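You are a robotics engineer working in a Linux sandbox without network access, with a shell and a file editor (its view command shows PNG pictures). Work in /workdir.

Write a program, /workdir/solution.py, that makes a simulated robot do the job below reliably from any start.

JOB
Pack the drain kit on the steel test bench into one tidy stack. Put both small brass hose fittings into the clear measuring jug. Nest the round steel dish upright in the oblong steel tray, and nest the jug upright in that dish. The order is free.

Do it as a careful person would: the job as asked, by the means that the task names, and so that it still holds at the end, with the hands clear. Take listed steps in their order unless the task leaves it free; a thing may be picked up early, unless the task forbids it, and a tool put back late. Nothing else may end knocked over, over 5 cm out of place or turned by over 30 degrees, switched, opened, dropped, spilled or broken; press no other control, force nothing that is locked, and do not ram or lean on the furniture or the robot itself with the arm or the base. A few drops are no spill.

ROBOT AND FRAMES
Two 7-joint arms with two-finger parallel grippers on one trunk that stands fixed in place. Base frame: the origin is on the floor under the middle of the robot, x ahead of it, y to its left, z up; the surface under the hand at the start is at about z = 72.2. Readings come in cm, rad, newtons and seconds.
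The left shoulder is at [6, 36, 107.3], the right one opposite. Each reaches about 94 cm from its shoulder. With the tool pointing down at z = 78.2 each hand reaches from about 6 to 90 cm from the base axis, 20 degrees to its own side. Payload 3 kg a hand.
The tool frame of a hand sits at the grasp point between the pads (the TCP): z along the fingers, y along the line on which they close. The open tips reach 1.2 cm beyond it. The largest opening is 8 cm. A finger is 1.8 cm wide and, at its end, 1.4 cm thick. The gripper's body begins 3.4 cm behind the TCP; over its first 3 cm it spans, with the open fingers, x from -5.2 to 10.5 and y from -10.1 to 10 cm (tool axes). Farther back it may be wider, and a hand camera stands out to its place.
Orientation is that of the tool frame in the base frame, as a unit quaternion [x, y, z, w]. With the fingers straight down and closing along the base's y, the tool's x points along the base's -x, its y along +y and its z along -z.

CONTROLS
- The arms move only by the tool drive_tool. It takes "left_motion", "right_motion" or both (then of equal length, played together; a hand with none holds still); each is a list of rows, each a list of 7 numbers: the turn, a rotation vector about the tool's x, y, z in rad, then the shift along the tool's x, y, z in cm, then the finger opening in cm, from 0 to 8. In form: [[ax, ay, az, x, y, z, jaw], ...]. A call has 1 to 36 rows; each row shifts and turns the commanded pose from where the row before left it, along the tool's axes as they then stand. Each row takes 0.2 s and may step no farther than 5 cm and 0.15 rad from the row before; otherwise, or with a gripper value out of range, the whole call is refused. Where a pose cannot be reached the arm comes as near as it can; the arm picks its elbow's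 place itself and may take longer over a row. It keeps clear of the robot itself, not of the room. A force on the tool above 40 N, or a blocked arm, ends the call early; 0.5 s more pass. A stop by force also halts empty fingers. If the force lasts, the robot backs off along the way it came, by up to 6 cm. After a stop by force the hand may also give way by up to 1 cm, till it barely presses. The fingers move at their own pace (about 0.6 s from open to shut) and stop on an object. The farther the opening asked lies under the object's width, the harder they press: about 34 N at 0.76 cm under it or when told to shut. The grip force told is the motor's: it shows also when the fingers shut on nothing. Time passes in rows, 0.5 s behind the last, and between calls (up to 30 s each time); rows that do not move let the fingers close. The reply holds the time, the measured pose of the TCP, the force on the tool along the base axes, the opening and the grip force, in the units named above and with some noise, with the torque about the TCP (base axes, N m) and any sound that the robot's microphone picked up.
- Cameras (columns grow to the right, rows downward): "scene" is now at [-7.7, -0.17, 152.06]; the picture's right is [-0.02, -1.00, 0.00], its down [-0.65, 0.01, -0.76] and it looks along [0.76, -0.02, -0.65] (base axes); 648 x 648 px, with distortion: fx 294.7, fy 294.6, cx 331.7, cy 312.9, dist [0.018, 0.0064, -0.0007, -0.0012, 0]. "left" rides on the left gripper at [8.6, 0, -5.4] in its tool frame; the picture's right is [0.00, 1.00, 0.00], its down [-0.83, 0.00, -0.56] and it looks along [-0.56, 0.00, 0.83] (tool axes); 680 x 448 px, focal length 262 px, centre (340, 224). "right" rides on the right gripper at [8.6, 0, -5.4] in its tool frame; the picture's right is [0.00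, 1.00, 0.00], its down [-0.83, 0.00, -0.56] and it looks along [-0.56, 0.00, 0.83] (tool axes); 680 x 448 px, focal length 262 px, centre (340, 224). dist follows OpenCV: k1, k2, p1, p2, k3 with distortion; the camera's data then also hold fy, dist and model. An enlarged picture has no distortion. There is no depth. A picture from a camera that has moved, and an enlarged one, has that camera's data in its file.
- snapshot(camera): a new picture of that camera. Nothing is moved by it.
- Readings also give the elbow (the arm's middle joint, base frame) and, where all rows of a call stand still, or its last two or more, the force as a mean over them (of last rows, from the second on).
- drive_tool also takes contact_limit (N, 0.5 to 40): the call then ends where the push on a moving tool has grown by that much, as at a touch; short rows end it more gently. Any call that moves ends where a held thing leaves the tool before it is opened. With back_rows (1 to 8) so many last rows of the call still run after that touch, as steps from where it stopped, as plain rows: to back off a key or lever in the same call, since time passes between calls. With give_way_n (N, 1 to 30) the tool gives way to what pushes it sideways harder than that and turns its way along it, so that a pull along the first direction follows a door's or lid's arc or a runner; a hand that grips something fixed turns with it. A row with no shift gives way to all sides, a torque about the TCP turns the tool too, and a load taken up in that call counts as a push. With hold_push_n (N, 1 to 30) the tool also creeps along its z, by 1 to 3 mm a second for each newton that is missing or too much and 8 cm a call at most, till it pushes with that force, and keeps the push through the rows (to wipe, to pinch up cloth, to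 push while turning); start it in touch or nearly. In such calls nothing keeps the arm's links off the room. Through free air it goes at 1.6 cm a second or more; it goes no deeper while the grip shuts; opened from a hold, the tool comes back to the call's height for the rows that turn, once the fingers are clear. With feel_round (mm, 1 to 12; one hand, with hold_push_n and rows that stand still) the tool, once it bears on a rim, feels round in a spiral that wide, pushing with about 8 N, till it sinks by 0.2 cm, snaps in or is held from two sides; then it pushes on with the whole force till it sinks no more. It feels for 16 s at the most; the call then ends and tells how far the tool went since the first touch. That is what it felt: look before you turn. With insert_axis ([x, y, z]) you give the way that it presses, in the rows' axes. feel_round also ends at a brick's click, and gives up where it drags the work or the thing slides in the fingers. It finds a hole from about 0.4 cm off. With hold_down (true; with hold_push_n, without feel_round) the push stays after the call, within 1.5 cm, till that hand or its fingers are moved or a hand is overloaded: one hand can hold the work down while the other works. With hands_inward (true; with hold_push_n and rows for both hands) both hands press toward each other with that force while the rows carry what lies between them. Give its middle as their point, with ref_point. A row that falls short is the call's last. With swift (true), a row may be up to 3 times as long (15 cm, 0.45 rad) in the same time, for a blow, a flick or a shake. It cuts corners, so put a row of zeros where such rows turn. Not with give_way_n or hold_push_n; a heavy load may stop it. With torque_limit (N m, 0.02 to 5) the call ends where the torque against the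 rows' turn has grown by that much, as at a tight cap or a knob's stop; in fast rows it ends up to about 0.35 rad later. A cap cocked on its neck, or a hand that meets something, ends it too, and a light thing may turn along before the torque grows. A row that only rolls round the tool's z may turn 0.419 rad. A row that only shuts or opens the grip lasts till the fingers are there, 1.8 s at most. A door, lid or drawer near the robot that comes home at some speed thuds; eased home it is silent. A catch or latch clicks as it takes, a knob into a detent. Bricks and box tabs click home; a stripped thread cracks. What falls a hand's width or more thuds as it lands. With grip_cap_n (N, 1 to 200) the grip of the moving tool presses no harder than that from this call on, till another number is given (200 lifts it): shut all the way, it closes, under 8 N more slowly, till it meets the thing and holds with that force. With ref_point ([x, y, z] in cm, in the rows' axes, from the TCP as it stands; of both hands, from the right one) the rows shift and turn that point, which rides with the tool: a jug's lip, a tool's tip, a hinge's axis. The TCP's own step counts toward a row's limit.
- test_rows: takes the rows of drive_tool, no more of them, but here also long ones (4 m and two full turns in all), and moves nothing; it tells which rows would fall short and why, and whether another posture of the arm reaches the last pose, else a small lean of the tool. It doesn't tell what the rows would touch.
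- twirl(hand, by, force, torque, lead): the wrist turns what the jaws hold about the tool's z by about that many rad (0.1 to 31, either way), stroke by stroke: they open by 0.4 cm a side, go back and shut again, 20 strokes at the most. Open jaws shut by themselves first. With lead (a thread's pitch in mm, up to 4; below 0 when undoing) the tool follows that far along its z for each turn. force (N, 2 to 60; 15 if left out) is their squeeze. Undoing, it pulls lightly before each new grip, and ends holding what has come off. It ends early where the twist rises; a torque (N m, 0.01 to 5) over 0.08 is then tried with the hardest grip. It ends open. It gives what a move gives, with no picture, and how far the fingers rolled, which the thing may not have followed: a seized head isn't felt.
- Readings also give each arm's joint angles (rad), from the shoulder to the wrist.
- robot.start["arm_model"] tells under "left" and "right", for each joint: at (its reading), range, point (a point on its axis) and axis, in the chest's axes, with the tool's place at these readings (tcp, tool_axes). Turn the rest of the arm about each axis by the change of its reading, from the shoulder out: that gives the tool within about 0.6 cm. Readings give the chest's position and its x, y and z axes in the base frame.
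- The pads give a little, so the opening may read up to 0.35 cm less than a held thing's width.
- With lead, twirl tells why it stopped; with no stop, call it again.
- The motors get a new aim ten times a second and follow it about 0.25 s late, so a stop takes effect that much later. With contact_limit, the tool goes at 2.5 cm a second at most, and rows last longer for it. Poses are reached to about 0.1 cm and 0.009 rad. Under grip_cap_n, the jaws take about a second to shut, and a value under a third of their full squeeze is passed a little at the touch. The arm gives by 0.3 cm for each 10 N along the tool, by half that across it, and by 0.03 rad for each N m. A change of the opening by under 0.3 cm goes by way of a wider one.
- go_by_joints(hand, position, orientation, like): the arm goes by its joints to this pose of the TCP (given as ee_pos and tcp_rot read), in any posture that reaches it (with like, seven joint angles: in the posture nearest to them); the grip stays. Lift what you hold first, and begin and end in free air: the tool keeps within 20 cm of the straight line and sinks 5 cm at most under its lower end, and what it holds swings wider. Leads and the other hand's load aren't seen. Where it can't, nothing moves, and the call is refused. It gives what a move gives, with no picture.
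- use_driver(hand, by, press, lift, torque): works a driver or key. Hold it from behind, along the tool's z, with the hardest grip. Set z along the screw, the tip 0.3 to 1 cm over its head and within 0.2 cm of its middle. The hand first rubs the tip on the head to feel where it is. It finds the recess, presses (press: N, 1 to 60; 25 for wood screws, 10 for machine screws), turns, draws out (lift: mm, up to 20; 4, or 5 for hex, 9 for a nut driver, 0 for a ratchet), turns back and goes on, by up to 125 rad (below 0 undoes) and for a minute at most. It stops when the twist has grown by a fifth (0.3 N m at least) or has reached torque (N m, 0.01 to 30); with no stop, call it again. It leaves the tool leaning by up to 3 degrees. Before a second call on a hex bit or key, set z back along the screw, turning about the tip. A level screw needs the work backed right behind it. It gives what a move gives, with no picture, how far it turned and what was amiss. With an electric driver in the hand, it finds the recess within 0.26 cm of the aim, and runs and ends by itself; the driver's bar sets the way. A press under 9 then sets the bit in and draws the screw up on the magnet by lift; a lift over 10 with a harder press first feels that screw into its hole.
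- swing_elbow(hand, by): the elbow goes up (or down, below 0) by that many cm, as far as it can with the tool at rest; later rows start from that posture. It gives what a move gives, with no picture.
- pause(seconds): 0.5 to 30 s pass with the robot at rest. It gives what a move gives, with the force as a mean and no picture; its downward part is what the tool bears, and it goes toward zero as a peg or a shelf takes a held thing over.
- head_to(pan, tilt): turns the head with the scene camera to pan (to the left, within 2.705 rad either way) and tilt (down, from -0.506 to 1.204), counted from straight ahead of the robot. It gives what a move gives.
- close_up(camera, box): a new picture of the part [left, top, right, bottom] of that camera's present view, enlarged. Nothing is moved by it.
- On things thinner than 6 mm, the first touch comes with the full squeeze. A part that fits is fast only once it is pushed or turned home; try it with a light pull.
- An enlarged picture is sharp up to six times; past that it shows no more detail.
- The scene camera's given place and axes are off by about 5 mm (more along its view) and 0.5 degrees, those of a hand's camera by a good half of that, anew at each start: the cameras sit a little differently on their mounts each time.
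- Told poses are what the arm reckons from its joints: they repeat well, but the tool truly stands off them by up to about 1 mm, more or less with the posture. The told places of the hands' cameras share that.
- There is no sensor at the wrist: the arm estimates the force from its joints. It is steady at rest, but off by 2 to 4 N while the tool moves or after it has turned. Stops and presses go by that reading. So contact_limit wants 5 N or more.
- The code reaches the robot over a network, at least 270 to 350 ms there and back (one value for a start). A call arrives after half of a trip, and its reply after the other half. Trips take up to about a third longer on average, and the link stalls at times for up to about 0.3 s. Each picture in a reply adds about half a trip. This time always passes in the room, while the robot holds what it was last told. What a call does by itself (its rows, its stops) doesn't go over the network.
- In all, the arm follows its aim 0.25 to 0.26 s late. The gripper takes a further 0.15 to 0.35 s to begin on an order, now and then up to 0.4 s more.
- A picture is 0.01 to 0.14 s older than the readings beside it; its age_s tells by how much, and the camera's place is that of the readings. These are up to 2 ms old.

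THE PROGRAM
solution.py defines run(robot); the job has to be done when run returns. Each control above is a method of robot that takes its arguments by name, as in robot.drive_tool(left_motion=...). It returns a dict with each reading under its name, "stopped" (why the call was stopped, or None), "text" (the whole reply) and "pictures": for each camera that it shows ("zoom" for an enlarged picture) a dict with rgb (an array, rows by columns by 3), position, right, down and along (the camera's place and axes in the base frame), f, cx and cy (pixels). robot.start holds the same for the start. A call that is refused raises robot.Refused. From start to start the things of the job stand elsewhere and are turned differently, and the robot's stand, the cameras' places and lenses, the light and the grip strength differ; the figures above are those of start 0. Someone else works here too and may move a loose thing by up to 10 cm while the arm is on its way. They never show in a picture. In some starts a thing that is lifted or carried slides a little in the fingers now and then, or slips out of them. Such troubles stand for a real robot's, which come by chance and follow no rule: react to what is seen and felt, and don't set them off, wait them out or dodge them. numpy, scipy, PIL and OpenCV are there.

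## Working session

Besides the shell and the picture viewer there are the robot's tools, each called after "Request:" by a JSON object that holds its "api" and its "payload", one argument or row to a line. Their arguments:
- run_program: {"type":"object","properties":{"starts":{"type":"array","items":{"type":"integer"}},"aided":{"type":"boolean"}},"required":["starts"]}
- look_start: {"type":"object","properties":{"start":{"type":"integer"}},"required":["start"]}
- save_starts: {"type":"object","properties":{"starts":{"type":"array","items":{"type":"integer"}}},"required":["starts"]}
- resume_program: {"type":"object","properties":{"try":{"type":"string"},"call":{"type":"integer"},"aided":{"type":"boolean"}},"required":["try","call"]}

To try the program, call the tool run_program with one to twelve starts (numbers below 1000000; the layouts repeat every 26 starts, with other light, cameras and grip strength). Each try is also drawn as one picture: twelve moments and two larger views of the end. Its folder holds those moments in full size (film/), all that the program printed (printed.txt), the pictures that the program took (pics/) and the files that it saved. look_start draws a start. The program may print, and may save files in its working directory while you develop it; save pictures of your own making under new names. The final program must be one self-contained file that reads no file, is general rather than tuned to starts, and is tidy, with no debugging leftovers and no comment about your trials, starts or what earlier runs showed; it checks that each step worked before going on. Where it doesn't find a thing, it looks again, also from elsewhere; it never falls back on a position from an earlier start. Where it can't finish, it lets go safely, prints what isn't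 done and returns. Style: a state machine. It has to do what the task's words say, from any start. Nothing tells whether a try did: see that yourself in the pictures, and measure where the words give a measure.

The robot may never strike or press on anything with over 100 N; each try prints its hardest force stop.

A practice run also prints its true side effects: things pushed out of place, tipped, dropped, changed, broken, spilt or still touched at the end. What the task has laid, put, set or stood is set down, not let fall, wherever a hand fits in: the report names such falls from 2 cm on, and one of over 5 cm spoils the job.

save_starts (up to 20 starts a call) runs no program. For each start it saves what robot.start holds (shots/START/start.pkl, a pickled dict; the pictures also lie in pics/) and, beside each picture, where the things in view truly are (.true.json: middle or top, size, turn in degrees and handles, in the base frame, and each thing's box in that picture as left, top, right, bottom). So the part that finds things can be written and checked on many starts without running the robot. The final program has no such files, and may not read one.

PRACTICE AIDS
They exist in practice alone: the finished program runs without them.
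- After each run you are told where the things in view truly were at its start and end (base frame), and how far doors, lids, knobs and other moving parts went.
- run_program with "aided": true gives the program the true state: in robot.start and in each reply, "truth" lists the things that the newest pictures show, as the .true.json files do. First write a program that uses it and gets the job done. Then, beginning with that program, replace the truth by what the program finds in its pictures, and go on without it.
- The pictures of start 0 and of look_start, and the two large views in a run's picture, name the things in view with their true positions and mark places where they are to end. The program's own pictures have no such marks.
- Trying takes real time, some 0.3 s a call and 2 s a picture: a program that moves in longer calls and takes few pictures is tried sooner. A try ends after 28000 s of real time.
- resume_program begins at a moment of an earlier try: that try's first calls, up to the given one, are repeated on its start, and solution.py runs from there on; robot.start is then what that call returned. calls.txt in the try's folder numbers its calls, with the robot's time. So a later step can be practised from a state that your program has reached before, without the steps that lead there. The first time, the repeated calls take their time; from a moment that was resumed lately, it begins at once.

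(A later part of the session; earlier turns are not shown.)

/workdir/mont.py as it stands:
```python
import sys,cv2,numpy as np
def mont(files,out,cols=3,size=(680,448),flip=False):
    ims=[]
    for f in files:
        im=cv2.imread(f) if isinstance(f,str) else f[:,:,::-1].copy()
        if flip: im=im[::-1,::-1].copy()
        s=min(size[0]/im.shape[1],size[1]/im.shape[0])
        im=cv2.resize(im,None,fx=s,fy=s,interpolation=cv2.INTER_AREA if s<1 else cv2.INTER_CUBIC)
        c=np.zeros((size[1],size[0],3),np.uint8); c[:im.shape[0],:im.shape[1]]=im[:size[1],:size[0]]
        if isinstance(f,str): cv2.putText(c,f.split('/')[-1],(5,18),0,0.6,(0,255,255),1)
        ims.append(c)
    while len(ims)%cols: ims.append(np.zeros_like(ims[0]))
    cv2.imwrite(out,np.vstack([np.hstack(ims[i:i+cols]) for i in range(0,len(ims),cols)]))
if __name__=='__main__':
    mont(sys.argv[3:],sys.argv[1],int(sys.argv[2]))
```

```bash
cd /workdir && cat parts/3_shapes.py; cat parts/2_vision.py
```

```text
# ---------------------------------------------------------------- the hand and its grips

def finger_boxes(jaw):
    right = np.array([[[-0.9, 0, -1.0], [0.9, 1.5, 1.2]], [[-0.9, 0, -3.6], [0.9, 2.6, -1.0]]]) + [0, jaw / 2, 0]
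    return np.concatenate([right, np.sort(right * [1, -1, 1], axis=1)])


def hand_boxes(jaw):
    """The hand as boxes in the tool frame, each by its low and its high corner."""
    return np.concatenate([finger_boxes(jaw), [[[-2.4, -10.2, -7], [2.4, 10.2, -3.5]],
                                               [[-3.1, -10.2, -11], [3.1, 10.2, -7]],
                                               [[-5.2, -1.7, -8.1], [0, 1.7, -4.3]],
                                               [[0, -1.6, -9], [10.4, 1.6, -4.8]],
                                               [[-4.5, -4.5, -30], [4.5, 4.5, -11]],
                                               [[-4, 0, -15.5], [4, 9, -11]]]])


def lowest_point(tool, jaw):
    return (tool @ np.vstack([corners(box) for box in hand_boxes(jaw)]))[:, 2].min()


@dataclass
class Grip:
    """A pose of the tool, the opening with which it goes in there, and how awkward that is."""
    tool: Pose
    jaw: float
    cost: float


def pinches(radius, z, flare, easy_lean):
    """Grips on a wall that crosses +x: with the camera on either side, and leaning along the wall by steps."""
    return [Grip(Pose([radius, 0, z + 0.02 * abs(lean)], pointing(90 * side, 0, flare * side) @ turn("y", lean)),
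                 3.0, (lean / easy_lean) ** 2)
            for side in (1, -1) for lean in (0, -12, 12, -24, 24)]


def clasps():
    """Grips round a small thing, best from straight above.

    In tight corners the hand leans, rolls, goes off centre or stops short.
    """
    plain = lattice(range(-40, 31, 10), [0], [0], [0])
    cornered = lattice((35, -50, -60), (0, -12, 12), (0, -1.4, 1.4), (0.4, 1.1))
    grips = []
    for lean, roll, aside, short in np.vstack([plain, cornered]):
        tool, jaw = Pose(R=pointing(90, lean, roll)), 5.2 + 2 * abs(aside)
        place = [aside, -short * np.sign(lean), max(1.8, 0.55 - lowest_point(tool, jaw))]
        cost = 3.5 * (lean != 0) + min((lean / 35) ** 2, 2.0) + abs(roll) / 10 + abs(aside) / 2 + 2 * short ** 2
        grips.append(Grip(tool.shifted(place), jaw, cost))
    return grips


# ---------------------------------------------------------------- what the things look like

def with_tangents(points, closed=True):
    ahead = np.roll(points, -1, axis=0) - np.roll(points, 1, axis=0) if closed else np.gradient(points, axis=0)
    return np.hstack([points, ahead / length(ahead)[:, None]])


def segment(start, end, spacing):
    return with_tangents(polyline([start, end], spacing), closed=False)


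def rounded_rectangle(half_x, half_y, radius, z):
    arc = ring(radius, z, 32)
    bends = np.vstack([arc[np.arange(8 * k, 8 * k + 9) % 32] + [sx * (half_x - radius), sy * (half_y - radius), 0]
                       for k, (sx, sy) in enumerate([(1, 1), (-1, 1), (-1, -1), (1, -1)])])
    return polyline(np.vstack([bends, bends[:1]]), 0.5)[:-1]


def hoop(radius, along, count=48):
    """A ring about the x axis."""
    return ring(radius, along, count)[:, [2, 0, 1]]


class Shape:
    """A kind of thing, about the middle of its foot."""
    levels = ()                    # level, sharp edges: rows of a point and its tangent
    yaws = (0,)                    # the turns that a search has to try
    skin = NO_POINTS               # points all over its surface
    grips = ()                     # ways to hold it
    sides = ()                     # the turns about its axis at which those grips fit, each with a cost
    sag = 0.0                      # by how many degrees it droops from a pinch
    sinks = 0.0                    # how much lower it may come to hang while it is carried
    seat = 0.0                     # the height at which it takes what is put into it
    held_gap, let_go = (0.06, 1.3), 2.2
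    good_share = 0.35

    @property
    def reach(self):
        return length(self.skin[:, :2]).max()

    def sagging(self, hold):
        """A tool pose in the thing's frame as it becomes when the thing droops from the fingers."""
        return hold.turned(np.radians(self.sag) * toward(heading(hold.p) + 90))

    def cues(self):
        """What a search goes by: rows at one height, the chart's field there, and the multiple of their direction."""
        return [(level, Chart.edges, 2) for level in self.levels]

    def edges(self, eye):
        """The edges that show from a place given in the thing's own frame."""
        return np.vstack(self.levels)


class Pads(Shape):
    """The outline of the dark finger pads in the tool frame, as the hand's own camera sees it."""

    def __init__(self, jaw):
        path = np.array([[0.96, 0.2, 0.9], [0.96, 0.9, 0.9], [0.96, 0.9, -0.5], [-0.96, 0.9, -0.5], [-0.96, 0.2, -0.5]])
        paths = [(path + [0, jaw / 2, 0]) * [1, side, 1] for side in (1, -1)]
        self.levels = (np.vstack([segment(a, b, 0.1)[1:-1] for path in paths for a, b in zip(path, path[1:])]),)


class Bench(Shape):
    """The bench top and the motor bolted to it, about the middle of the front edge; x points to the wall."""
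    depth, half_width = 57.0, 76.0
    motor = Pose([14.1, -24.8, 11.2], turn("z", 14))
    yaws, good_share = range(-70, 71, 2), 0.15

    def __init__(self):
        outline = lattice((0, self.depth), (-self.half_width, self.half_width), [0])[[0, 2, 3, 1, 0]]
        self.levels = (np.vstack([segment(a, b, 1.5) for a, b in zip(outline, outline[1:])]),)
        body = [hoop(11 if along < 3 else 10.5, along) for along in np.arange(0, 35, 1.5)]
        face = [hoop(radius, 0) for radius in (3, 5, 7, 9)]
        lugs = [hoop(1.6, along, 8) + middle for along in (0, 1.5, 3) for middle in hoop(11.2, 0, 8)[1::2]]
        shaft = [hoop(radius, along, 8) for along in range(-5, 0) for radius in (0.6, 1.4)]
        terminals = filled([[6, 9.5, -4.8], [17.5, 17, 5.5]], 1.5)
        feet = filled([[4.5, -11, -11], [24, 11, -9.5]], 1.5)
        lifting_eye = filled([[12, -0.5, 11], [17, 0.5, 14]], 1.5)
        cable = polyline([[17.5, 13, 0.5], [23, 13, 0.5], [44, 11, 10]], 1.0)
        self.motor_parts = [self.motor @ np.vstack(part)
                            for part in (body + face, lugs, shaft, terminals, feet, lifting_eye, cable)]
        self.skin = np.vstack(self.motor_parts)
        back, side = [[58, -80, 0], [58, 99, 30]], [[-40, 99, 0], [58, 99, 70]]
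        wall_boxes = [[50, -80, 30], [50, 99, 70]]
        self.walls = np.vstack([filled(wall, 4) for wall in (back, wall_boxes, side)])

    def motor_at(self, pose):
        return [pose @ part for part in self.motor_parts]

    def cues(self):
        body = self.motor @ np.vstack([lattice(range(6, 28, 3), range(-6, 7, 3), [3]),
                                       lattice((9, 12, 15), (9, 12), [3])])
        return [(self.levels[0], Chart.warming, 1), (with_tangents(body), Chart.coldness, 0)]

    def edges(self, eye):
        flange = [with_tangents(self.motor @ hoop(radius, along))
                  for radius, along in ((10.5, 0.8), (7.0, 0.2)) if (self.motor.inverse() @ eye)[0] < -8]
        return np.vstack([*self.levels, *flange])


class Tray(Shape):
    """x is across the tray, y along it."""
    height, seat, good_share = 3.44, 2.3, 0.45
    yaws = range(0, 180, 5)

    def __init__(self):
        rim = rounded_rectangle(6.5, 8.97, 1.4, self.height)
        self.levels = (with_tangents(rim),)
        self.skin = np.vstack([rim, rim[::2] * [1, 1, 0.5], rim[::2] * [1, 1, 0]])

    def cues(self):
        return super().cues() + [(with_tangents(rounded_rectangle(6.1, 8.6, 1.2, 0.6))[::2], Chart.edges, 2)]


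class Dish(Shape):
    height, radius, seat = 4.2, 7.5, 1.4
    sag, sinks, let_go = 7.5, 2.0, 1.6

    def __init__(self):
        self.levels = (with_tangents(ring(self.radius, 4.15, 144)), with_tangents(ring(6.32, 1.25, 72)))
        self.flank = with_tangents(ring(6.5, 1.22, 216))
        self.skin = np.vstack([ring(self.radius, self.height), ring(6.9, 2.6, 48), ring(6.4, 0.9, 36), ring(4, 0, 18)])
        self.grips, self.sides = pinches(6.9, 3.1, 13, easy_lean=14), [(side, 0) for side in range(0, 360, 15)]

    def past_rim(self, edges, eye):
        """How far outside the rim the lines of sight to these edges pass."""
        sight = eye - edges[:, :3]
        crossing = edges[:, :2] + sight[:, :2] * (self.height - edges[:, 2:3]) / np.maximum(sight[:, 2:], 0.1)
        return length(crossing) - self.radius

    def edges(self, eye):
        """From as low down as the camera of the hand that holds the dish, the foot of the near wall shows too."""
        (rim, floor), flank = self.levels, self.flank
        facing = (eye[2] < 11.5) & ((eye - flank[:, :3]) * flank[:, :3] @ [1, 1, 0] > 2 * (eye[2] - flank[:, 2]))
        return np.vstack([rim, floor[self.past_rim(floor, eye) < -0.6],
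                          flank[facing & (self.past_rim(flank, eye) > 0.3)]])


class Jug(Shape):
    """x points to the handle, -x to the spout."""
    height, radius, foot_radius, seat = 14.5, 5.95, 4.9, 10.3
    yaws, good_share, sinks = range(0, 360, 10), 0.3, 0.8

    def __init__(self):
        rim = ring(6.0 + 1.2 * np.exp(-(np.linspace(-180, 180, 90, endpoint=False) / 15) ** 2), self.height, 90)
        handle = [np.array([[6.2, y, 13.1], [8.9, y, 13.1], [9.9, y, 11.5], [9.3, y, 4.0]]) for y in (-0.95, 0.95)]
        self.levels = (with_tangents(rim), with_tangents(ring(4.95, 0.3, 48)),
                       np.vstack([segment(*edge[:2], 0.3) for edge in handle]))
        self.skin = np.vstack([rim, *(ring(self.foot_radius + 0.075 * z, z, 24) for z in range(0, 14, 2)),
                               *(polyline(edge, 0.8) for edge in handle)])
        self.grips = pinches(5.6, 12.25, 4, easy_lean=11)
        self.sides = [(sign * side, ((side - 85) / 45) ** 2) for sign in (1, -1) for side in range(45, 136, 15)]

    @staticmethod
    def weight_with(brass):
        """Where the weight bears with the fittings' middle at that point; the handle adds to it."""
        return 0.8 * brass + [0.4, 0, 0]

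    def edges(self, eye):
        flare = (self.radius - self.foot_radius) / self.height
        graze = (self.foot_radius + flare * eye[2]) / max(length(eye[:2]), 1e-6)
        if graze > 0.98:
            return np.vstack(self.levels)
        rim, foot, handle = self.levels
        sides = [toward(heading(eye) + sign * np.degrees(np.arccos(graze))) for sign in (-1, 1)]
        flanks = [segment(*((self.foot_radius + flare * z) * side + z * UP for z in (0.8, 11.5)), 0.5)
                  for side in sides]
        return np.vstack([rim, foot[foot[:, :2] @ eye[:2] > 0], handle, *flanks])


class Fitting(Shape):
    """A hexagon with a flat toward x, under a threaded end with a bore."""
    yaws = range(0, 60, 5)
    skin = np.vstack([ring(1.9, 0, 8), ring(1.9, 1.7, 8), ring(1.4, 3.5, 8)])
    grips = clasps()
    from_above = min(grips, key=lambda grip: grip.cost)
    sides = [(side, 3 * np.sin(np.radians(3 * side)) ** 2) for side in range(0, 360, 10)]
    held_gap, let_go = (1.5, 4.7), 4.2

    def __init__(self, across_flats, hexagon_z, height, thread, bore):
        self.height, self.thread = height, thread
        nooks = ring(across_flats / np.sqrt(3), 0, 12)[1::2]
        flats = np.vstack([segment(a, b, 0.15)[1:-1] for a, b in zip(nooks, np.roll(nooks, -1, axis=0))])
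        lower, upper = (flats + [0, 0, z, 0, 0, 0] for z in hexagon_z)
        self.levels = (lower, upper, with_tangents(ring(thread, height, 30)), with_tangents(ring(bore, height, 30)))

    def edges(self, eye):
        lower, upper, *rings = self.levels
        facing = (np.cross(lower[:, 3:], UP) * (eye - lower[:, :3])).sum(axis=1) > 0
        behind = upper[:, :2] @ eye[:2] < -0.75 * length(upper[:, :2]) * length(eye[:2])
        return np.vstack([lower[facing], upper[~behind], *rings])


BENCH, TRAY, DISH, JUG = Bench(), Tray(), Dish(), Jug()
UNION, NIPPLE = Fitting(3.4, (0.05, 1.55), 3.0, 1.35, 0.92), Fitting(3.0, (1.15, 2.2), 3.6, 1.0, 0.72)


# ---------------------------------------------------------------- pictures

class View:
    """One picture with its camera model and a mask of the pixels that may be used."""

    def __init__(self, picture):
        self.rgb = np.asarray(picture["rgb"], np.float32)
        self.grey = self.rgb.mean(axis=2)
        red, green, blue = np.log(cv2.GaussianBlur(self.rgb, None, 1.2) + 8).transpose(2, 0, 1)
        self.warmth, self.redness = red - blue, red - green
        self.eye = np.array(picture["position"], float)
        self.axes = np.array([picture["right"], picture["down"], picture["along"]], float)
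        self.focal = np.array([picture["f"], picture.get("fy", picture["f"])], float)
        self.centre = np.array([picture["cx"], picture["cy"]], float) - 0.5
        self.dist = picture.get("dist")
        self.usable = np.ones(self.grey.shape, np.float32)
        self.grain = max(0.5, float(np.median(np.abs(np.diff(self.grey, axis=1)))))

    def depth(self, points):
        return (points - self.eye) @ self.axes[2]

    def steepness(self, point):
        """The sine of the angle at which the camera looks down on a point."""
        return (self.eye - point) @ UP / length(self.eye - point)

    def project(self, points):
        local = (points - self.eye) @ self.axes.T
        xy = np.clip(local[..., :2] / np.maximum(local[..., 2:], 1e-3), -20, 20)
        if self.dist is not None:
            k1, k2, p1, p2, k3 = self.dist
            xy = np.clip(xy, -2, 2)
            x, y = xy[..., 0], xy[..., 1]
            r2 = x * x + y * y
            gain = 1 + k1 * r2 + k2 * r2 ** 2 + k3 * r2 ** 3
            xy = np.stack([x * gain + 2 * p1 * x * y + p2 * (r2 + 2 * x * x),
                           y * gain + p1 * (r2 + 2 * y * y) + 2 * p2 * x * y], axis=-1)
        return self.centre + self.focal * xy

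    @staticmethod
    def sample(image, pixels, border=cv2.BORDER_REPLICATE):
        pixels = pixels.astype(np.float32)
        return cv2.remap(image, pixels.reshape(len(pixels), -1, 2), None, cv2.INTER_LINEAR,
                         borderMode=border).reshape(pixels.shape[:-1] + image.shape[2:])

    def shows(self, pixels):
        return self.sample(self.usable, pixels, cv2.BORDER_CONSTANT) > 0.99

    def moved(self, by):
        """This view with its camera's place and axes corrected by a pose."""
        view = copy.copy(self)
        view.eye, view.axes = by @ self.eye, self.axes @ by.R.T
        return view

    def without(self, *solids):
        """This view with the outlines of some convex solids, given by their corners, masked out."""
        view = copy.copy(self)
        view.usable = self.usable.copy()
        for corners in solids:
            ahead = corners[self.depth(corners) > 0.5]
            if len(ahead) > 2:
                hull = cv2.convexHull(np.round(self.project(ahead)).astype(np.int32))
                cv2.fillConvexPoly(view.usable, hull, 0)
                cv2.polylines(view.usable, [hull], True, 0, 5)
        return view


class Chart:
    """A level grid over a rectangle in some frame, on to which pictures are laid."""

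    def __init__(self, frame, low, high, cell):
        self.frame, self.low, self.cell = frame, np.array(low, float), cell
        x, y = np.meshgrid(np.arange(low[0], high[0], cell), np.arange(low[1], high[1], cell))
        self.points = frame @ np.stack([x, y, 0 * x], axis=-1)

    def pixels(self, view, height):
        return view.project(self.points + height * UP)

    def edges(self, view, height):
        """The picture's edges at that height as complex numbers: strength, and twice the direction across them."""
        pixels = self.pixels(view, height)
        shrink = np.median(view.focal[0] * self.cell / length(self.points + height * UP - view.eye))
        grey = view.sample(cv2.GaussianBlur(view.grey, None, max(0.6, 0.4 * shrink)), pixels)
        dy, dx = np.gradient(cv2.GaussianBlur(grey, None, 0.7))
        power = cv2.GaussianBlur(dx * dx + dy * dy, None, 2.0) + (0.5 * view.grain) ** 2
        return np.complex64((dx + 1j * dy) ** 2 / power * ndimage.binary_erosion(view.shows(pixels), iterations=2))

    def warming(self, view, height):
        """Steps in the picture's warmth at that height, as complex numbers that point to the warmer side."""
        pixels = self.pixels(view, height)
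        dy, dx = np.gradient(cv2.GaussianBlur(view.sample(view.warmth, pixels), None, 1.0))
        step = dx + 1j * dy
        return np.complex64(step / np.hypot(abs(step), 0.02) * ndimage.binary_erosion(view.shows(pixels), iterations=2))

    def coldness(self, view, height):
        """How much colder than its wide surroundings the picture is at that height, from -1 to 1."""
        pixels = self.pixels(view, height)
        warmth, shown = view.sample(view.warmth, pixels), np.float32(view.shows(pixels))
        around = [cv2.GaussianBlur(layer, None, 15 / self.cell) for layer in (warmth * shown, shown)]
        return np.complex64(np.clip((around[0] / (around[1] + 1e-6) - warmth) / 0.15, -1, 1) * shown)
```

```bash
cd /workdir && cat dev.py; ls runs | tail -30; ls runs/065_start161; cat runs/065_start161/printed.txt; cat runs/065_start160/printed.txt; cat runs/065_start153/printed.txt
```

```text
import glob,json,pickle,sys,time
src=''.join(open(f).read() for f in sorted(glob.glob('/workdir/parts/[0-9]*.py')))
exec(compile(src,'sol','exec'),globals())
from mont import mont
def load(i):
    s=pickle.load(open(f'/workdir/shots/{i}/start.pkl','rb')); th={}
    for c in ['scene','left','right']:
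        for t in json.load(open(f'/workdir/shots/{i}/pics/000_{c}.true.json'))['things']: th.setdefault(t['name'],t)
    return s,th
def pic(f):
    if f.endswith('.pkl'): return pickle.load(open(f,'rb'))['pic']
    p=json.load(open(f[:-4]+'.json')); p['rgb']=cv2.imread(f)[:,:,::-1].copy(); return p
def over(view,items,s=2,flip=True,gain=1.3):
    im=cv2.resize(np.clip(view.rgb*gain*(0.6+0.4*view.usable[...,None]),0,255).astype(np.uint8),None,fx=s,fy=s,interpolation=cv2.INTER_CUBIC)
    cols=[(255,0,0),(0,255,0),(0,128,255),(255,255,0),(255,0,255),(0,255,255)]
    for i,(sh,po) in enumerate(items):
        P=po@sh.edges(po.inverse()@view.eye)[:,:3] if isinstance(sh,Shape) else po@sh
        for u,v in view.project(P):
            if abs(u)<5000 and abs(v)<5000: cv2.circle(im,(int(round((u+.5)*s-.5)),int(round((v+.5)*s-.5))),1,cols[i%6],-1)
    return im[::-1,::-1].copy() if flip else im
def save(im,f='v/a.png'): cv2.imwrite(f,im[:,:,::-1])
def true_poses(th):
    o={}
    t=th.get('drip tray'); 
    if t: o['tray']=standing(t['top'],t['yaw'])
    t=th.get('steel parts dish')
    if t: o['dish']=standing(t['centre'],t['yaw'],t['centre'][2]-74.3)
    t=th.get('jug')
    if t: o['jug']=standing(t['top'],t['yaw'],t['top'][2]-72.6)
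    return o
np.set_printoptions(precision=2,suppress=True,linewidth=200)
SS=[(65,-58.8),(70,-58.8),(70,-38.8),(40,-58.8),(70,-53.8),(60,-38.8),(60,-58.8),(65,-53.8),(60,-58.8),(65,-48.8),(65,-48.8),(65,-53.8),(65,-48.8),(65,-53.8),(70,-53.8),(70,-58.8),(80.5,11.5),(60,-53.8),(65,-58.8),(65,-58.8),(70,-58.8),(60,-48.8),(70,-53.8),(50,-48.8),(70,-53.8),(65,-48.8)]
def true_bench(i):
    i%=26; return standing(SS[i],45 if i==16 else 0)@Pose([-14.1,24.8,0])
class FakeLink:
    def __init__(s,r): s.readings=r
def masked(p,r,cam):
    arms=[Arm(FakeLink(r),h) for h in('left','right')]
    sol=[]
    for a in arms: sol+= [a.pose@corners(b) for b in finger_boxes(a.gap)] if a.side==cam else a.solids()
    return View(p).without(*sol)
def survey(i):
    d=pickle.load(open(glob.glob(f'/workdir/runs/0[12][019]_start{i}/survey.pkl')[0],'rb')); s,th=load(i)
    V={k:masked(x['pic'],{**s,**x['r'],'pictures':s['pictures']},k) for k,x in d.items()}
    for c in('left','right','scene'): V['0'+c]=masked(s['pictures'][c],s,c)
    return V,th
def runlog(run):
    return {e[0]:e for e in pickle.load(open(f'/workdir/runs/{run}/log.pkl','rb'))}
_ARMS={}
def run_arms(run):
    """arms of that run's start (calibrated), with a link whose readings can be set"""
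    if run not in _ARMS:
        i=int(run.split('start')[1]); s,_=load(i if i<46 else i%26)
        if i>=46: s={**s,'pictures':{c:pic(f'/workdir/runs/{run}/pics/000_{c}.png') for c in('left','right')},**pickle.load(open(f'/workdir/runs/{run}/start.pkl','rb'))}
        link=FakeLink(dict(s)); _ARMS[run]=[Arm(link,h) for h in('left','right')]
    return _ARMS[run]
def logged(run,n,L=None):
    """view, arm, truth of picture call n"""
    L=L or runlog(run); _,control,a,r,pics=L[n]; k=list(pics)[0]
    F=sorted([f for f in glob.glob(f'/workdir/runs/{run}/pics/*.png') if not f.split('/')[-1].startswith('000')],key=lambda f:int(f.split('/')[-1].split('_')[0]))
    f=F[sorted(L).index(n)]
    p=dict(pics[k]); p['rgb']=cv2.imread(f)[:,:,::-1].copy()
    arms=[copy.copy(x) for x in run_arms(run)]; link=FakeLink({**arms[0].link.readings,**r})
    for x in arms: x.link=link
    cam=a['camera']
    return Scene(link,arms).view(p,cam),{x.side:x for x in arms}.get(cam),{t['name']:t for t in r.get('truth',[])}
061_start130
062_start130
063_start140
063_start141
063_start142
063_start143
063_start144
063_start145
063_start146
063_start147
063_start148
063_start149
063_start150
063_start151
064_start10
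064_start11
064_start19
064_start8
065_start152
065_start153
065_start154
065_start155
065_start156
065_start157
065_start158
065_start159
065_start160
065_start161
065_start162
065_start163
calls.txt
film
film.png
pics
printed.txt
solution.py
the right hand takes the fitting to the jug
the right hand takes the jug to the side
the left hand takes the fitting to the jug
grasp: the fingers did not close on the fitting
the right hand takes the fitting to the jug
slide_out: the fitting is not in the fingers
the left hand takes the fitting to the jug
the left hand takes the dish to the tray
carry: the left arm stopped: stopped in row 18 (left hand): the held thing left the tool; the commanded pose is now the measured one
the left hand takes the dish to the tray
the left hand takes the jug to the dish
The drain kit is packed.
the right hand takes the fitting to the jug
carry: the right arm stopped: stopped in row 17 (right hand): the held thing left the tool; the commanded pose is now the measured one
the right hand takes the fitting to the jug
carry: the right arm stopped: stopped in row 20 (right hand): the held thing left the tool; the commanded pose is now the measured one
the right hand takes the fitting to the jug
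the right hand takes the jug to the side
the right hand takes the fitting to the jug
the right hand takes the fitting to the jug
the left hand takes the dish to the tray
the left hand takes the jug to the dish
choose: no hand can get at the vessel that comes next
choose: no hand can get at the vessel that comes next
The drain kit is packed.
the left hand takes the fitting to the jug
the right hand takes the fitting to the jug
grasp: the fingers did not close on the fitting
the right hand takes the fitting to the jug
the right hand takes the fitting to the jug
grasp: the right arm stopped: stopped in row 13 (right hand): the arm was blocked; the commanded pose is now the measured one
the right hand takes the fitting to the jug
slide_out: the right arm stopped: stopped in row 9 (right hand): the arm was blocked; the commanded pose is now the measured one
the left hand takes the dish to the tray
the left hand takes the jug to the dish
The drain kit is packed.
```

View /workdir/runs/065_start160/film.png

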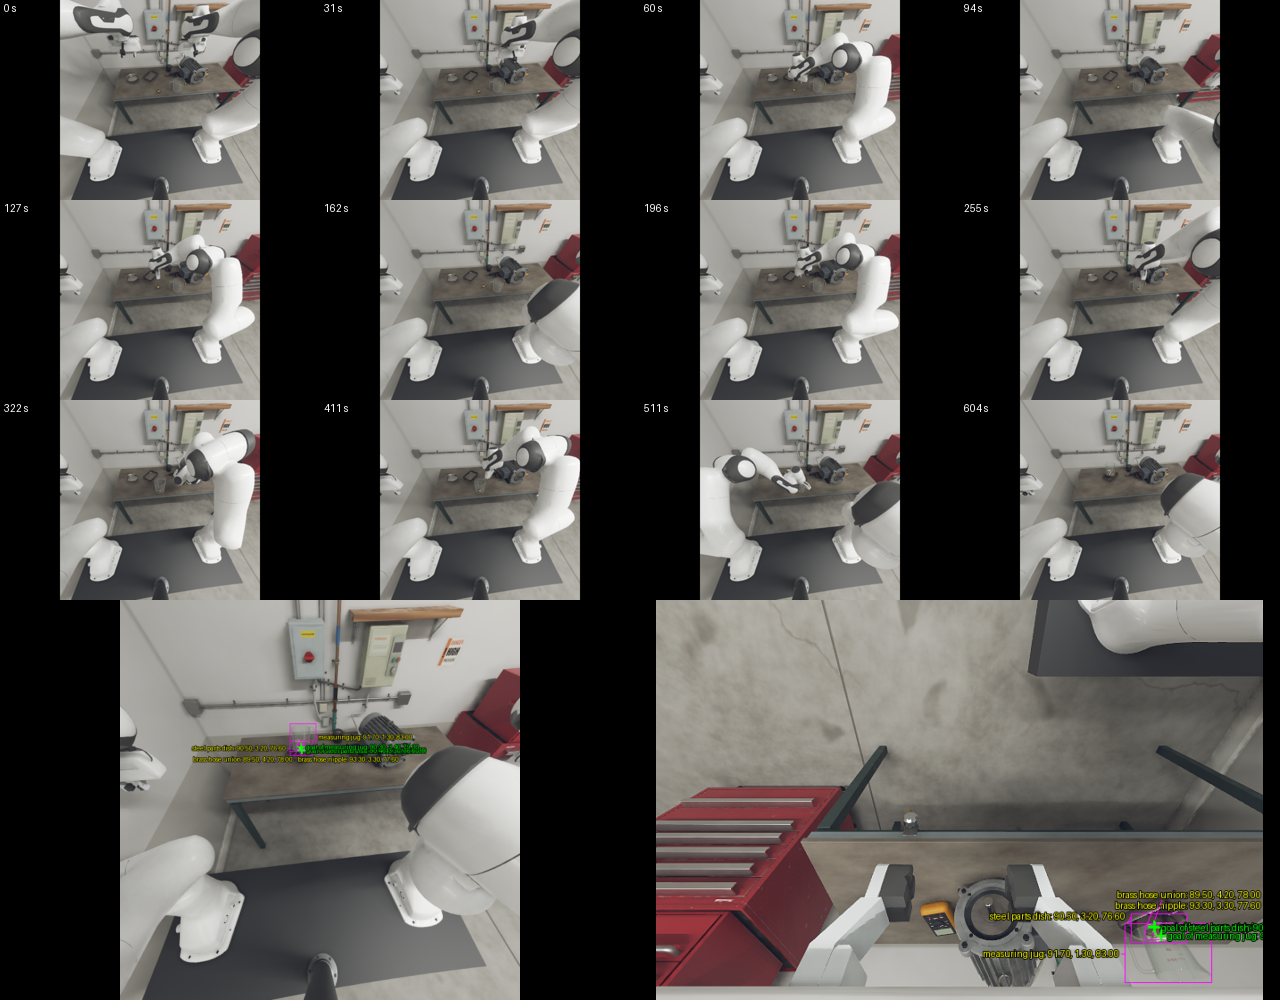

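```bash
cd /workdir && cat parts/4_find.py | head -120; cat parts/5_arm.py
```

```text
# ---------------------------------------------------------------- finding outlines in pictures

def search(shape, views, chart, count=3, slack=0.5):
    """The best few upright poses of a shape on a chart, by the match of edge directions."""
    rows, columns = chart.points.shape[:2]
    margin = int(max(length(level[:, :2]).max() for level in shape.levels) / chart.cell)
    size = [fft.next_fast_len(n + margin) for n in (rows, columns)]
    cues = shape.cues()
    spectra = [fft.fft2(ndimage.gaussian_filter(sum(field(chart, view, level[0, 2]) for view in views),
                                                slack / chart.cell), size) for level, field, _ in cues]
    best, best_yaw = np.full((rows, columns), -np.inf), np.zeros((rows, columns))
    for yaw in shape.yaws:
        product = 0
        for (level, _, multiple), spectrum in zip(cues, spectra):
            spots = np.round(level[:, :3] @ turn("z", yaw).T / chart.cell).astype(int)
            across = np.radians(heading(level[:, 3:].T) + yaw + 90)
            template = np.zeros(size, np.complex64)
            np.add.at(template, (spots[:, 1], spots[:, 0]), np.exp(1j * multiple * across))
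            product = product + spectrum * fft.fft2(template).conj()
        score = fft.ifft2(product).real[:rows, :columns]
        best_yaw[score > best] = yaw
        best = np.maximum(best, score)
    peaks = np.argwhere(best == ndimage.maximum_filter(best, size=int(6 * slack / chart.cell) | 1))
    peaks = sorted(map(tuple, peaks), key=lambda cell: -best[cell])[:count]
    return [Pose(chart.points[cell], chart.frame.R @ turn("z", best_yaw[cell])) for cell in peaks]


def probe(shape, pose, view, reach):
    """Looks across each projected edge point, up to reach cm away, for an edge that runs the same way.

    Gives the points, their normals in the picture, the edges' offsets, their strengths and the pixels per cm.
    """
    edges = shape.edges(pose.inverse() @ view.eye)
    points = pose @ edges[:, :3]
    pixels = view.project(points)
    along = view.project(points + 0.05 * edges[:, 3:] @ pose.R.T) - pixels
    seen = view.shows(pixels) & (view.depth(points) > 2)
    if seen.sum() < 3:
        return None
    points, pixels, along = points[seen], pixels[seen], along[seen]
    along /= np.maximum(length(along), 1e-9)[:, None]
    normal = along[:, ::-1] * [1, -1]
    scale = view.focal[0] / view.depth(points)
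    step = np.maximum(reach * scale / 10, 0.5)[:, None, None, None]
    stride = np.clip(0.1 * scale, 0.7, 2.5)[:, None, None, None]
    patch = view.sample(view.grey, pixels[:, None, None]
                        + np.arange(-20, 21)[:, None, None] * step * normal[:, None, None]
                        + np.arange(-3, 4)[:, None] * stride * along[:, None, None])
    slope = ndimage.gaussian_filter1d(patch.mean(axis=2), 1.3, axis=1, order=1)
    power = ndimage.gaussian_filter1d(slope ** 2, 1.6, axis=1)
    noise = (0.2 * view.grain) ** 2
    strength = power / (power + 2 * ndimage.gaussian_filter1d(power, 7, axis=1) + 3 * noise)
    index = np.arange(10, 31)
    peak = index[np.argmax((strength * power ** 0.1)[:, index] * np.exp(-((index - 20) / 14) ** 2), axis=1)]
    before, at, after = (power[np.arange(len(peak)), peak + k] for k in (-1, 0, 1))
    shift = np.clip(0.5 * (after - before) / np.maximum(2 * at - before - after, 1e-9), -1, 1)
    offset = (peak - 20 + shift) * step[:, 0, 0, 0]
    return points, normal, offset, strength[np.arange(len(peak)), peak], scale


AS_TOLD = (0.4, 0.4, 0.4, 0.3, 0.3, 0.3)
ON_BENCH = (3, 3, 0.25, 0.3, 0.3, 20)
SEATED = (1, 1, 0.3, 1, 1, 20)
IN_HAND = (0.5, 0.5, 0.5, 8, 8, 8)
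LOOSE = (3, 3, 3, 15, 15, 20)
WIDE, CLOSE, NARROW = (1.2, 0.8, 0.5, 0.3, 0.2), (0.6, 0.4, 0.3, 0.2), (0.5, 0.3, 0.2)


@dataclass
class Match:
    pose: Pose
    share: float         # how well the edges that were in view were found
    seen: float          # the part of the outline that was in view
    hidden: float = 0.0  # the part of it that could not be

    @property
    def score(self):
        return self.share * min(1.0, (self.seen + self.hidden) / 0.7)


def fit(shape, guess, views, spread=ON_BENCH, reaches=WIDE, pivot=(0, 0, 0)):
    """Pulls a shape's edges on to the pictures' edges.

    spread is the doubt in the x, y and z of a pivot on the thing, and in the turns about it.
    """
    pose = guess
    doubt = np.concatenate([spread[:3], np.radians(spread[3:])])
    for reach in np.repeat(reaches, 2):
        rows, misses, trust = [], [], []
        for points, normal, offset, strength, scale, view in (
                (*found, view) for view in views if (found := probe(shape, pose, view, reach))):
            pull = np.stack([((view.project(points + 0.01 * axis) - view.project(points)) * normal).sum(axis=1)
                             for axis in np.eye(3)], axis=1) / 0.01
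            unit = np.maximum(0.35 * reach * scale, 1.0)
            rows.append(np.hstack([pull, np.cross(points - pose @ pivot, pull)]) / unit[:, None])
            misses.append(offset / unit)
            trust.append(np.clip(strength / 0.4, 0, 1) ** 2)
        if not rows:
            return Match(guess, 0.0, 0.0)
        rows, misses, trust = np.vstack(rows), np.concatenate(misses), np.concatenate(trust)
        drift = np.concatenate([pose @ pivot - guess @ pivot, guess.rotvec_to(pose)])
        change, weight = np.zeros(6), trust
        for _ in range(4):
            change = np.linalg.solve(0.3 * rows.T @ (rows * weight[:, None]) + np.diag(doubt ** -2),
                                     0.3 * rows.T @ (misses * weight) - drift / doubt ** 2)
            weight = trust / (1 + (misses - rows @ change) ** 2) ** 2
        pose = (pose @ Pose(pivot)).shifted(change[:3]).turned(change[3:]) @ Pose(pivot).inverse()
    total = len(shape.edges(pose.inverse() @ views[0].eye))
    stretches = np.array([part.mean() for part in np.array_split(weight, min(10, len(weight)))])
    return Match(pose, float(np.exp(np.log(stretches + 0.1).mean()) - 0.1), len(weight) / total)


# ---------------------------------------------------------------- finding things by colour

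def bench_tone(view, bench):
    """The warmth, redness and lightness of the bare bench top in this picture."""
    points = bench @ lattice(np.arange(2, BENCH.depth, 1.5),
                             np.arange(2 - BENCH.half_width, BENCH.half_width, 1.5), [0])


# ---------------------------------------------------------------- the robot

class Chain:
    """The joints of one arm."""

    def __init__(self, start, side):
        model = start["arm_model"][side]
        chest = Pose(start["chest position"], np.transpose(start["chest axes"]))
        self.rest, self.limits = np.array(model["at"]), np.array(model["range"])
        self.points, self.axes = chest @ model["point"], model["axis"] @ chest.R.T
        self.tool = chest @ Pose(model["tcp"], np.transpose(model["tool_axes"]))
        self.shoulder, self.mirror = self.points[0], np.sign(self.axes[0, 2])

    def forward(self, angles):
        """For rows of joint angles: the joints' places and axes, and the tool's place and orientation."""
        p, R = np.zeros((len(angles), 3)), np.tile(np.eye(3), (len(angles), 1, 1))
        places, axes = [], []
        for point, axis, change in zip(self.points, self.axes, (angles - self.rest).T):
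            places.append(p + R @ point)
            axes.append(R @ axis)
            R = Rotation.from_rotvec(axes[-1] * change[:, None]).as_matrix() @ R
            p = places[-1] - R @ point
        return np.stack(places, axis=1), np.stack(axes, axis=1), p + R @ self.tool.p, R @ self.tool.R

    def forearm(self, angles):
        """For rows of joint angles: points along the core of the forearm, which bends out to the side at the wrist."""
        joints, axes, _, _ = self.forward(angles)
        elbow, wrist, housing = joints[:, 3], joints[:, 5], joints[:, 5] + 8 * self.mirror * axes[:, 5]
        return np.stack([*np.linspace(elbow, wrist, 6), (3 * housing + elbow) / 4, housing], axis=1)

    def nearer(self, poses, angles, wish=np.zeros(7)):
        """Rows of joint angles, each a step nearer to its pose by about the change wished for; and their misses."""
        places, frames = np.array([pose.p for pose in poses]), np.array([pose.R for pose in poses])
        joints, axes, p, R = self.forward(angles)
        miss = np.hstack([places - p, 30 * Rotation.from_matrix(frames @ R.transpose(0, 2, 1)).as_rotvec()])
        effect = np.concatenate([np.cross(axes, p[:, None] - joints), 30 * axes], axis=2).transpose(0, 2, 1)
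        pull = np.linalg.solve(effect @ effect.transpose(0, 2, 1) + 10 * np.eye(6),
                               miss[..., None] - effect @ wish[..., None])
        step = wish + (effect.transpose(0, 2, 1) @ pull)[..., 0]
        return angles + step / np.maximum(1, length(step)[:, None] / 0.5), miss

    def sways(self, angles, way):
        """How far the elbow strays to the side at each pose of a way, when the joints follow it by the least change."""
        rows = [angles[None]]
        for pose in way:
            rows.append(self.nearer([pose], self.nearer([pose], rows[-1])[0])[0])
        joints = self.forward(np.vstack(rows[1:]))[0] - self.shoulder
        aside = np.cross(joints[:, 5], UP)
        return np.abs((joints[:, 3] * aside).sum(axis=1)) / length(aside)

    def rising(self, angles, lift):
        """Tool poses on a way straight up for which the wrist need not bend; all joints ease off their ends."""
        low, high = self.limits.T
        start, poses = self.forward(angles[None])[2][0], []
        for level in np.arange(1, lift + 2):
            angles = angles + np.clip(np.clip(angles, low + 0.3, high - 0.3) - angles, -0.02, 0.02)
            joints, axes, p, R = (part[0] for part in self.forward(angles[None]))
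            angles[:4] += np.linalg.pinv(np.cross(axes, p - joints)[:4].T, 0.05) @ (start + level * UP - p)
            poses.append(Pose(p, R))
        return poses[2::2]

    def solve(self, poses, angles):
        """Joint angles near the given ones for each pose, and each posture's strain (infinite where out of reach)."""
        low, high = self.limits.T
        middle = (low + high) / 2
        for rounds_left in range(40, 0, -1):
            angles, miss = self.nearer(poses, angles, -angles * [0, 0, 0.5, 0, 0.15, 0, 0] * (rounds_left > 6))
            angles[:, 6] = middle[6] + np.radians(wrap(np.degrees(angles[:, 6] - middle[6])))
            angles[:, :6] = np.clip(angles[:, :6], low[:6], high[:6])
        spare = np.minimum(np.minimum(angles - low, high - angles).min(axis=1), angles[:, 3] - 0.5)
        strain = (np.maximum(0, 0.6 - spare) / 0.3) ** 2 + angles[:, 2] ** 2 + 0.3 * angles[:, 4] ** 2
        return angles, np.where((length(miss) < 0.1) & (spare > 0.1), strain, np.inf)

    def postures(self, poses):
        """The easiest elbow-up posture for each pose; for a tool that lies low the forearm may roll either way."""
        rolls = (0, -2, 2) if min(pose.tilt for pose in poses) < 138 else (0,)
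        seeds = np.array([[np.radians(heading(pose.p - self.shoulder)) * self.mirror, 0.3, 0, 1.7,
                           roll * (pose.tilt < 138), 1.0, -0.8] for roll in rolls for pose in poses])
        angles, strain = self.solve(list(poses) * len(rolls), seeds)
        best = strain.reshape(len(rolls), -1).argmin(axis=0) * len(poses) + np.arange(len(poses))
        return angles[best], strain[best]


class Link:
    """Passes calls on to the robot and keeps the latest readings."""

    def __init__(self, robot):
        self.robot, self.readings = robot, dict(robot.start)

    def call(self, control, **arguments):
        try:
            reply = getattr(self.robot, control)(**arguments)
        except self.robot.Refused as refusal:
            raise Mishap(f"{control} was refused: {refusal}") from refusal
        self.readings.update(reply)
        return reply


class Arm:
    STEP, TURN, ROWS, SWAY = 4.5, 0.13, 36, 12.0
    CAMERA = (8.6, 0, -5.4)
    GENTLY = {"step": 1.0, "contact_limit": 15}
    HOMES = {"left": (30, 47, 112), "right": (20, -62, 112)}

    def __init__(self, link, side):
        self.link, self.side = link, side
        self.chain = Chain(link.readings, side)
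        self.first_view, self.first_pose = View(link.readings["pictures"][side]), self.pose
        self.mount_error = self.find_mount_error()
        self.jaw = 8.0
        self.home = Pose(self.HOMES[side], pointing(0))
        self.home_angles = self.chain.postures([self.home])[0][0]
        self.base = Pose(self.chain.shoulder)
        self.column = polyline([self.chain.shoulder - 33 * UP, self.chain.shoulder], 2)
        self.parked = polyline([*self.chain.forward(self.home_angles[None])[0][0], self.home.p], 2)

    def reading(self, name):
        return np.array(self.link.readings[f"{self.side}_{name}"], float)

    @property
    def pose(self):
        return Pose(self.reading("ee_pos"), Rotation.from_quat(self.reading("tcp_rot")).as_matrix())

    @property
    def angles(self):
        return self.reading("joint angles")

    @property
    def gap(self):
        return float(self.reading("finger_gap"))

    def find_mount_error(self):
        """The camera sits a little off its told place: by as much as it sees the hand's own pads off theirs."""
        best = max((fit(Pads(self.gap), self.pose @ Pose(guess), [self.first_view], AS_TOLD, (0.4, 0.25, 0.15, 0.1))
                    for guess in lattice(*3 * [(-0.3, 0.3)])), key=lambda match: match.share)
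        return self.pose.inverse() @ best.pose if best.share > 0.6 else Pose()

    def own_view(self, picture):
        return View(picture).moved(self.pose @ self.mount_error.inverse() @ self.pose.inverse())

    def box_around(self, points):
        """The part of the hand camera's present picture that holds these points, or None if they hardly show."""
        points = self.first_pose @ self.pose.inverse() @ points
        pixels = np.clip(self.first_view.project(points), 0, self.first_view.grey.shape[::-1])
        low, high = pixels.min(axis=0), pixels.max(axis=0)
        return None if (high - low).min() < 20 else [int(edge) for edge in (*low, *high)]

    def solids(self):
        """The arm as it stands, as convex solids."""
        joints = self.chain.forward(self.angles[None])[0][0]
        ball = np.vstack([ring(7.5 * np.cos(a), 7.5 * np.sin(a), 8) for a in (-1.1, -0.4, 0.4, 1.1)])
        return ([self.pose @ corners(box) for box in hand_boxes(self.gap)]
                + [np.vstack([a + ball, b + ball]) for a, b in zip(joints[1:], joints[2:])])

    def drive(self, rows, **options):
        motion = {f"{self.side}_motion": np.array(rows, float).tolist()}
        stopped = self.link.call("drive_tool", **motion, **options)["stopped"]
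        if stopped:
            raise Mishap(f"the {self.side} arm stopped: {stopped}")

    def steps_to(self, waypoints, step, turn):
        """Poses from the present one straight on to each waypoint, at most step cm and turn rad apart."""
        poses = [self.pose]
        for goal in waypoints:
            here = poses[-1]
            count = int(max(length(goal.p - here.p) / step, length(here.rotvec_to(goal)) / turn)) + 1
            poses += [here.blend(goal, (k + 1) / count) for k in range(count)]
        return poses

    def rows_along(self, poses):
        return np.array([[*here.rotvec_to(there) @ here.R, *(there.p - here.p) @ here.R, self.jaw]
                         for here, there in zip(poses, poses[1:])]).tolist()

    def can_follow(self, way, onward=()):
        """Asks the robot whether the arm gets along a way and then to some onward poses."""
        way = [way[k] for k in np.unique(np.linspace(0, len(way) - 1, self.ROWS - len(onward)).astype(int))]
        rows = self.rows_along([self.pose, *way, *onward])
        return "fall short" not in self.link.call("test_rows", **{f"{self.side}_motion": rows})["text"]

    def move(self, *waypoints, step=STEP, **options):
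        poses = self.steps_to(waypoints, step, min(self.TURN, 0.05 * step))
        for first in range(0, len(poses) - 1, self.ROWS):
            part = poses[first:first + self.ROWS + 1]
            self.drive(self.rows_along(part), **options)
            if length(self.pose.p - part[-1].p) > 0.8 or length(self.pose.rotvec_to(part[-1])) > 0.07:
                raise Mishap(f"the {self.side} arm fell short")

    def glide(self, way, **options):
        """Along a long way. The elbow drifts to the side on it, so it is raised again before it strays far."""
        while way:
            strays = self.chain.sways(self.angles, way) > self.SWAY
            count = max(3, strays.argmax()) if strays.any() else len(way)
            self.move(*way[:count], **options)
            way = way[count:]
            if self.chain.sways(self.angles, [self.pose])[0] > self.SWAY / 2:
                self.link.call("swing_elbow", hand=self.side, by=30)

    def swing(self, goal):
        """Through free air by the joints, into the elbow-up posture."""
        self.link.call("go_by_joints", hand=self.side, position=goal.p.tolist(),
                       orientation=Rotation.from_matrix(goal.R).as_quat().tolist(),
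                       like=self.chain.postures([goal])[0][0].tolist())

    def set_jaw(self, opening):
        self.jaw = min(8.0, opening)
        self.drive([[0, 0, 0, 0, 0, 0, self.jaw]])

    def touch_down(self, depth, relief):
        """Sinks by small steps until the hand bears relief newtons less; tells whether it did within that depth."""
        still, borne = [0, 0, 0, 0, 0, 0, self.jaw], []
        for _ in range(int(depth / 0.12)):
            self.drive([[0, 0, 0, *(-0.12 * UP @ self.pose.R), self.jaw], still, still, still])
            borne.append(self.reading("mean force")[2])
            if borne[-1] > np.median(borne[-6:]) + relief:
                return True
        return False
```

```bash
cd /workdir && sed -n 180,225p runs/065_start161/calls.txt | cut -c1-220; ls runs/065_start161/pics | sed -n 60,140p | tr '\n' ' '
```

```text
180 440.0 s snapshot
181 441.9 s close_up
182 443.7 s close_up
183 444.4 s close_up
184 445.1 s close_up
185 446.7 s close_up
186 452.7 s go_by_joints
187 453.1 s test_rows
188 456.9 s drive_tool
189 458.3 s drive_tool
190 458.6 s close_up
191 466.3 s drive_tool
192 466.7 s close_up
193 471.9 s drive_tool
194 473.3 s drive_tool
195 475.1 s drive_tool
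196 475.5 s close_up
197 477.3 s test_rows
198 482.9 s drive_tool
199 483.2 s close_up
200 484.9 s close_up
201 491.5 s drive_tool
202 491.8 s snapshot
203 494.8 s drive_tool
204 495.8 s drive_tool
205 497.1 s drive_tool
206 499.9 s drive_tool
207 500.2 s close_up
208 506.3 s test_rows
209 511.8 s drive_tool
210 512.1 s close_up
211 512.8 s snapshot
212 520.0 s drive_tool
213 520.3 s close_up
214 524.6 s drive_tool
215 526.2 s drive_tool
216 528.0 s drive_tool
217 528.4 s close_up
218 529.5 s test_rows
219 534.5 s drive_tool
220 534.8 s close_up
221 535.9 s close_up
222 539.5 s drive_tool
223 541.1 s drive_tool
224 542.8 s drive_tool
225 544.4 s drive_tool
127_right.png 128_zoom.json 128_zoom.png 147_left.json 147_left.png 148_right.json 148_right.png 149_zoom.json 149_zoom.png 151_zoom.json 151_zoom.png 152_zoom.json 152_zoom.png 158_left.json 158_left.png 159_zoom.json 159_zoom.png 161_left.json 161_left.png 162_zoom.json 162_zoom.png 171_zoom.json 171_zoom.png 175_left.json 175_left.png 180_zoom.json 180_zoom.png 182_zoom.json 182_zoom.png 187_zoom.json 187_zoom.png 190_zoom.json 190_zoom.png 191_zoom.json 191_zoom.png 194_zoom.json 194_zoom.png 195_zoom.json 195_zoom.png 202_zoom.json 202_zoom.png 203_zoom.json 203_zoom.png 214_left.json 214_left.png 215_right.json 215_right.png 216_zoom.json 216_zoom.png 217_zoom.json 217_zoom.png 218_zoom.json 218_zoom.png 219_zoom.json 219_zoom.png 220_zoom.json 220_zoom.png 225_zoom.json 225_zoom.png 228_zoom.json 228_zoom.png 232_zoom.json 232_zoom.png 235_zoom.json 235_zoom.png 236_zoom.json 236_zoom.png 239_left.json 239_left.png 244_zoom.json 244_zoom.png 247_zoom.json 247_zoom.png 248_left.json 248_left.png 251_zoom.json 251_zoom.png 255_zoom.json 255_zoom.png 258_zoom.json 258_zoom.png 
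```

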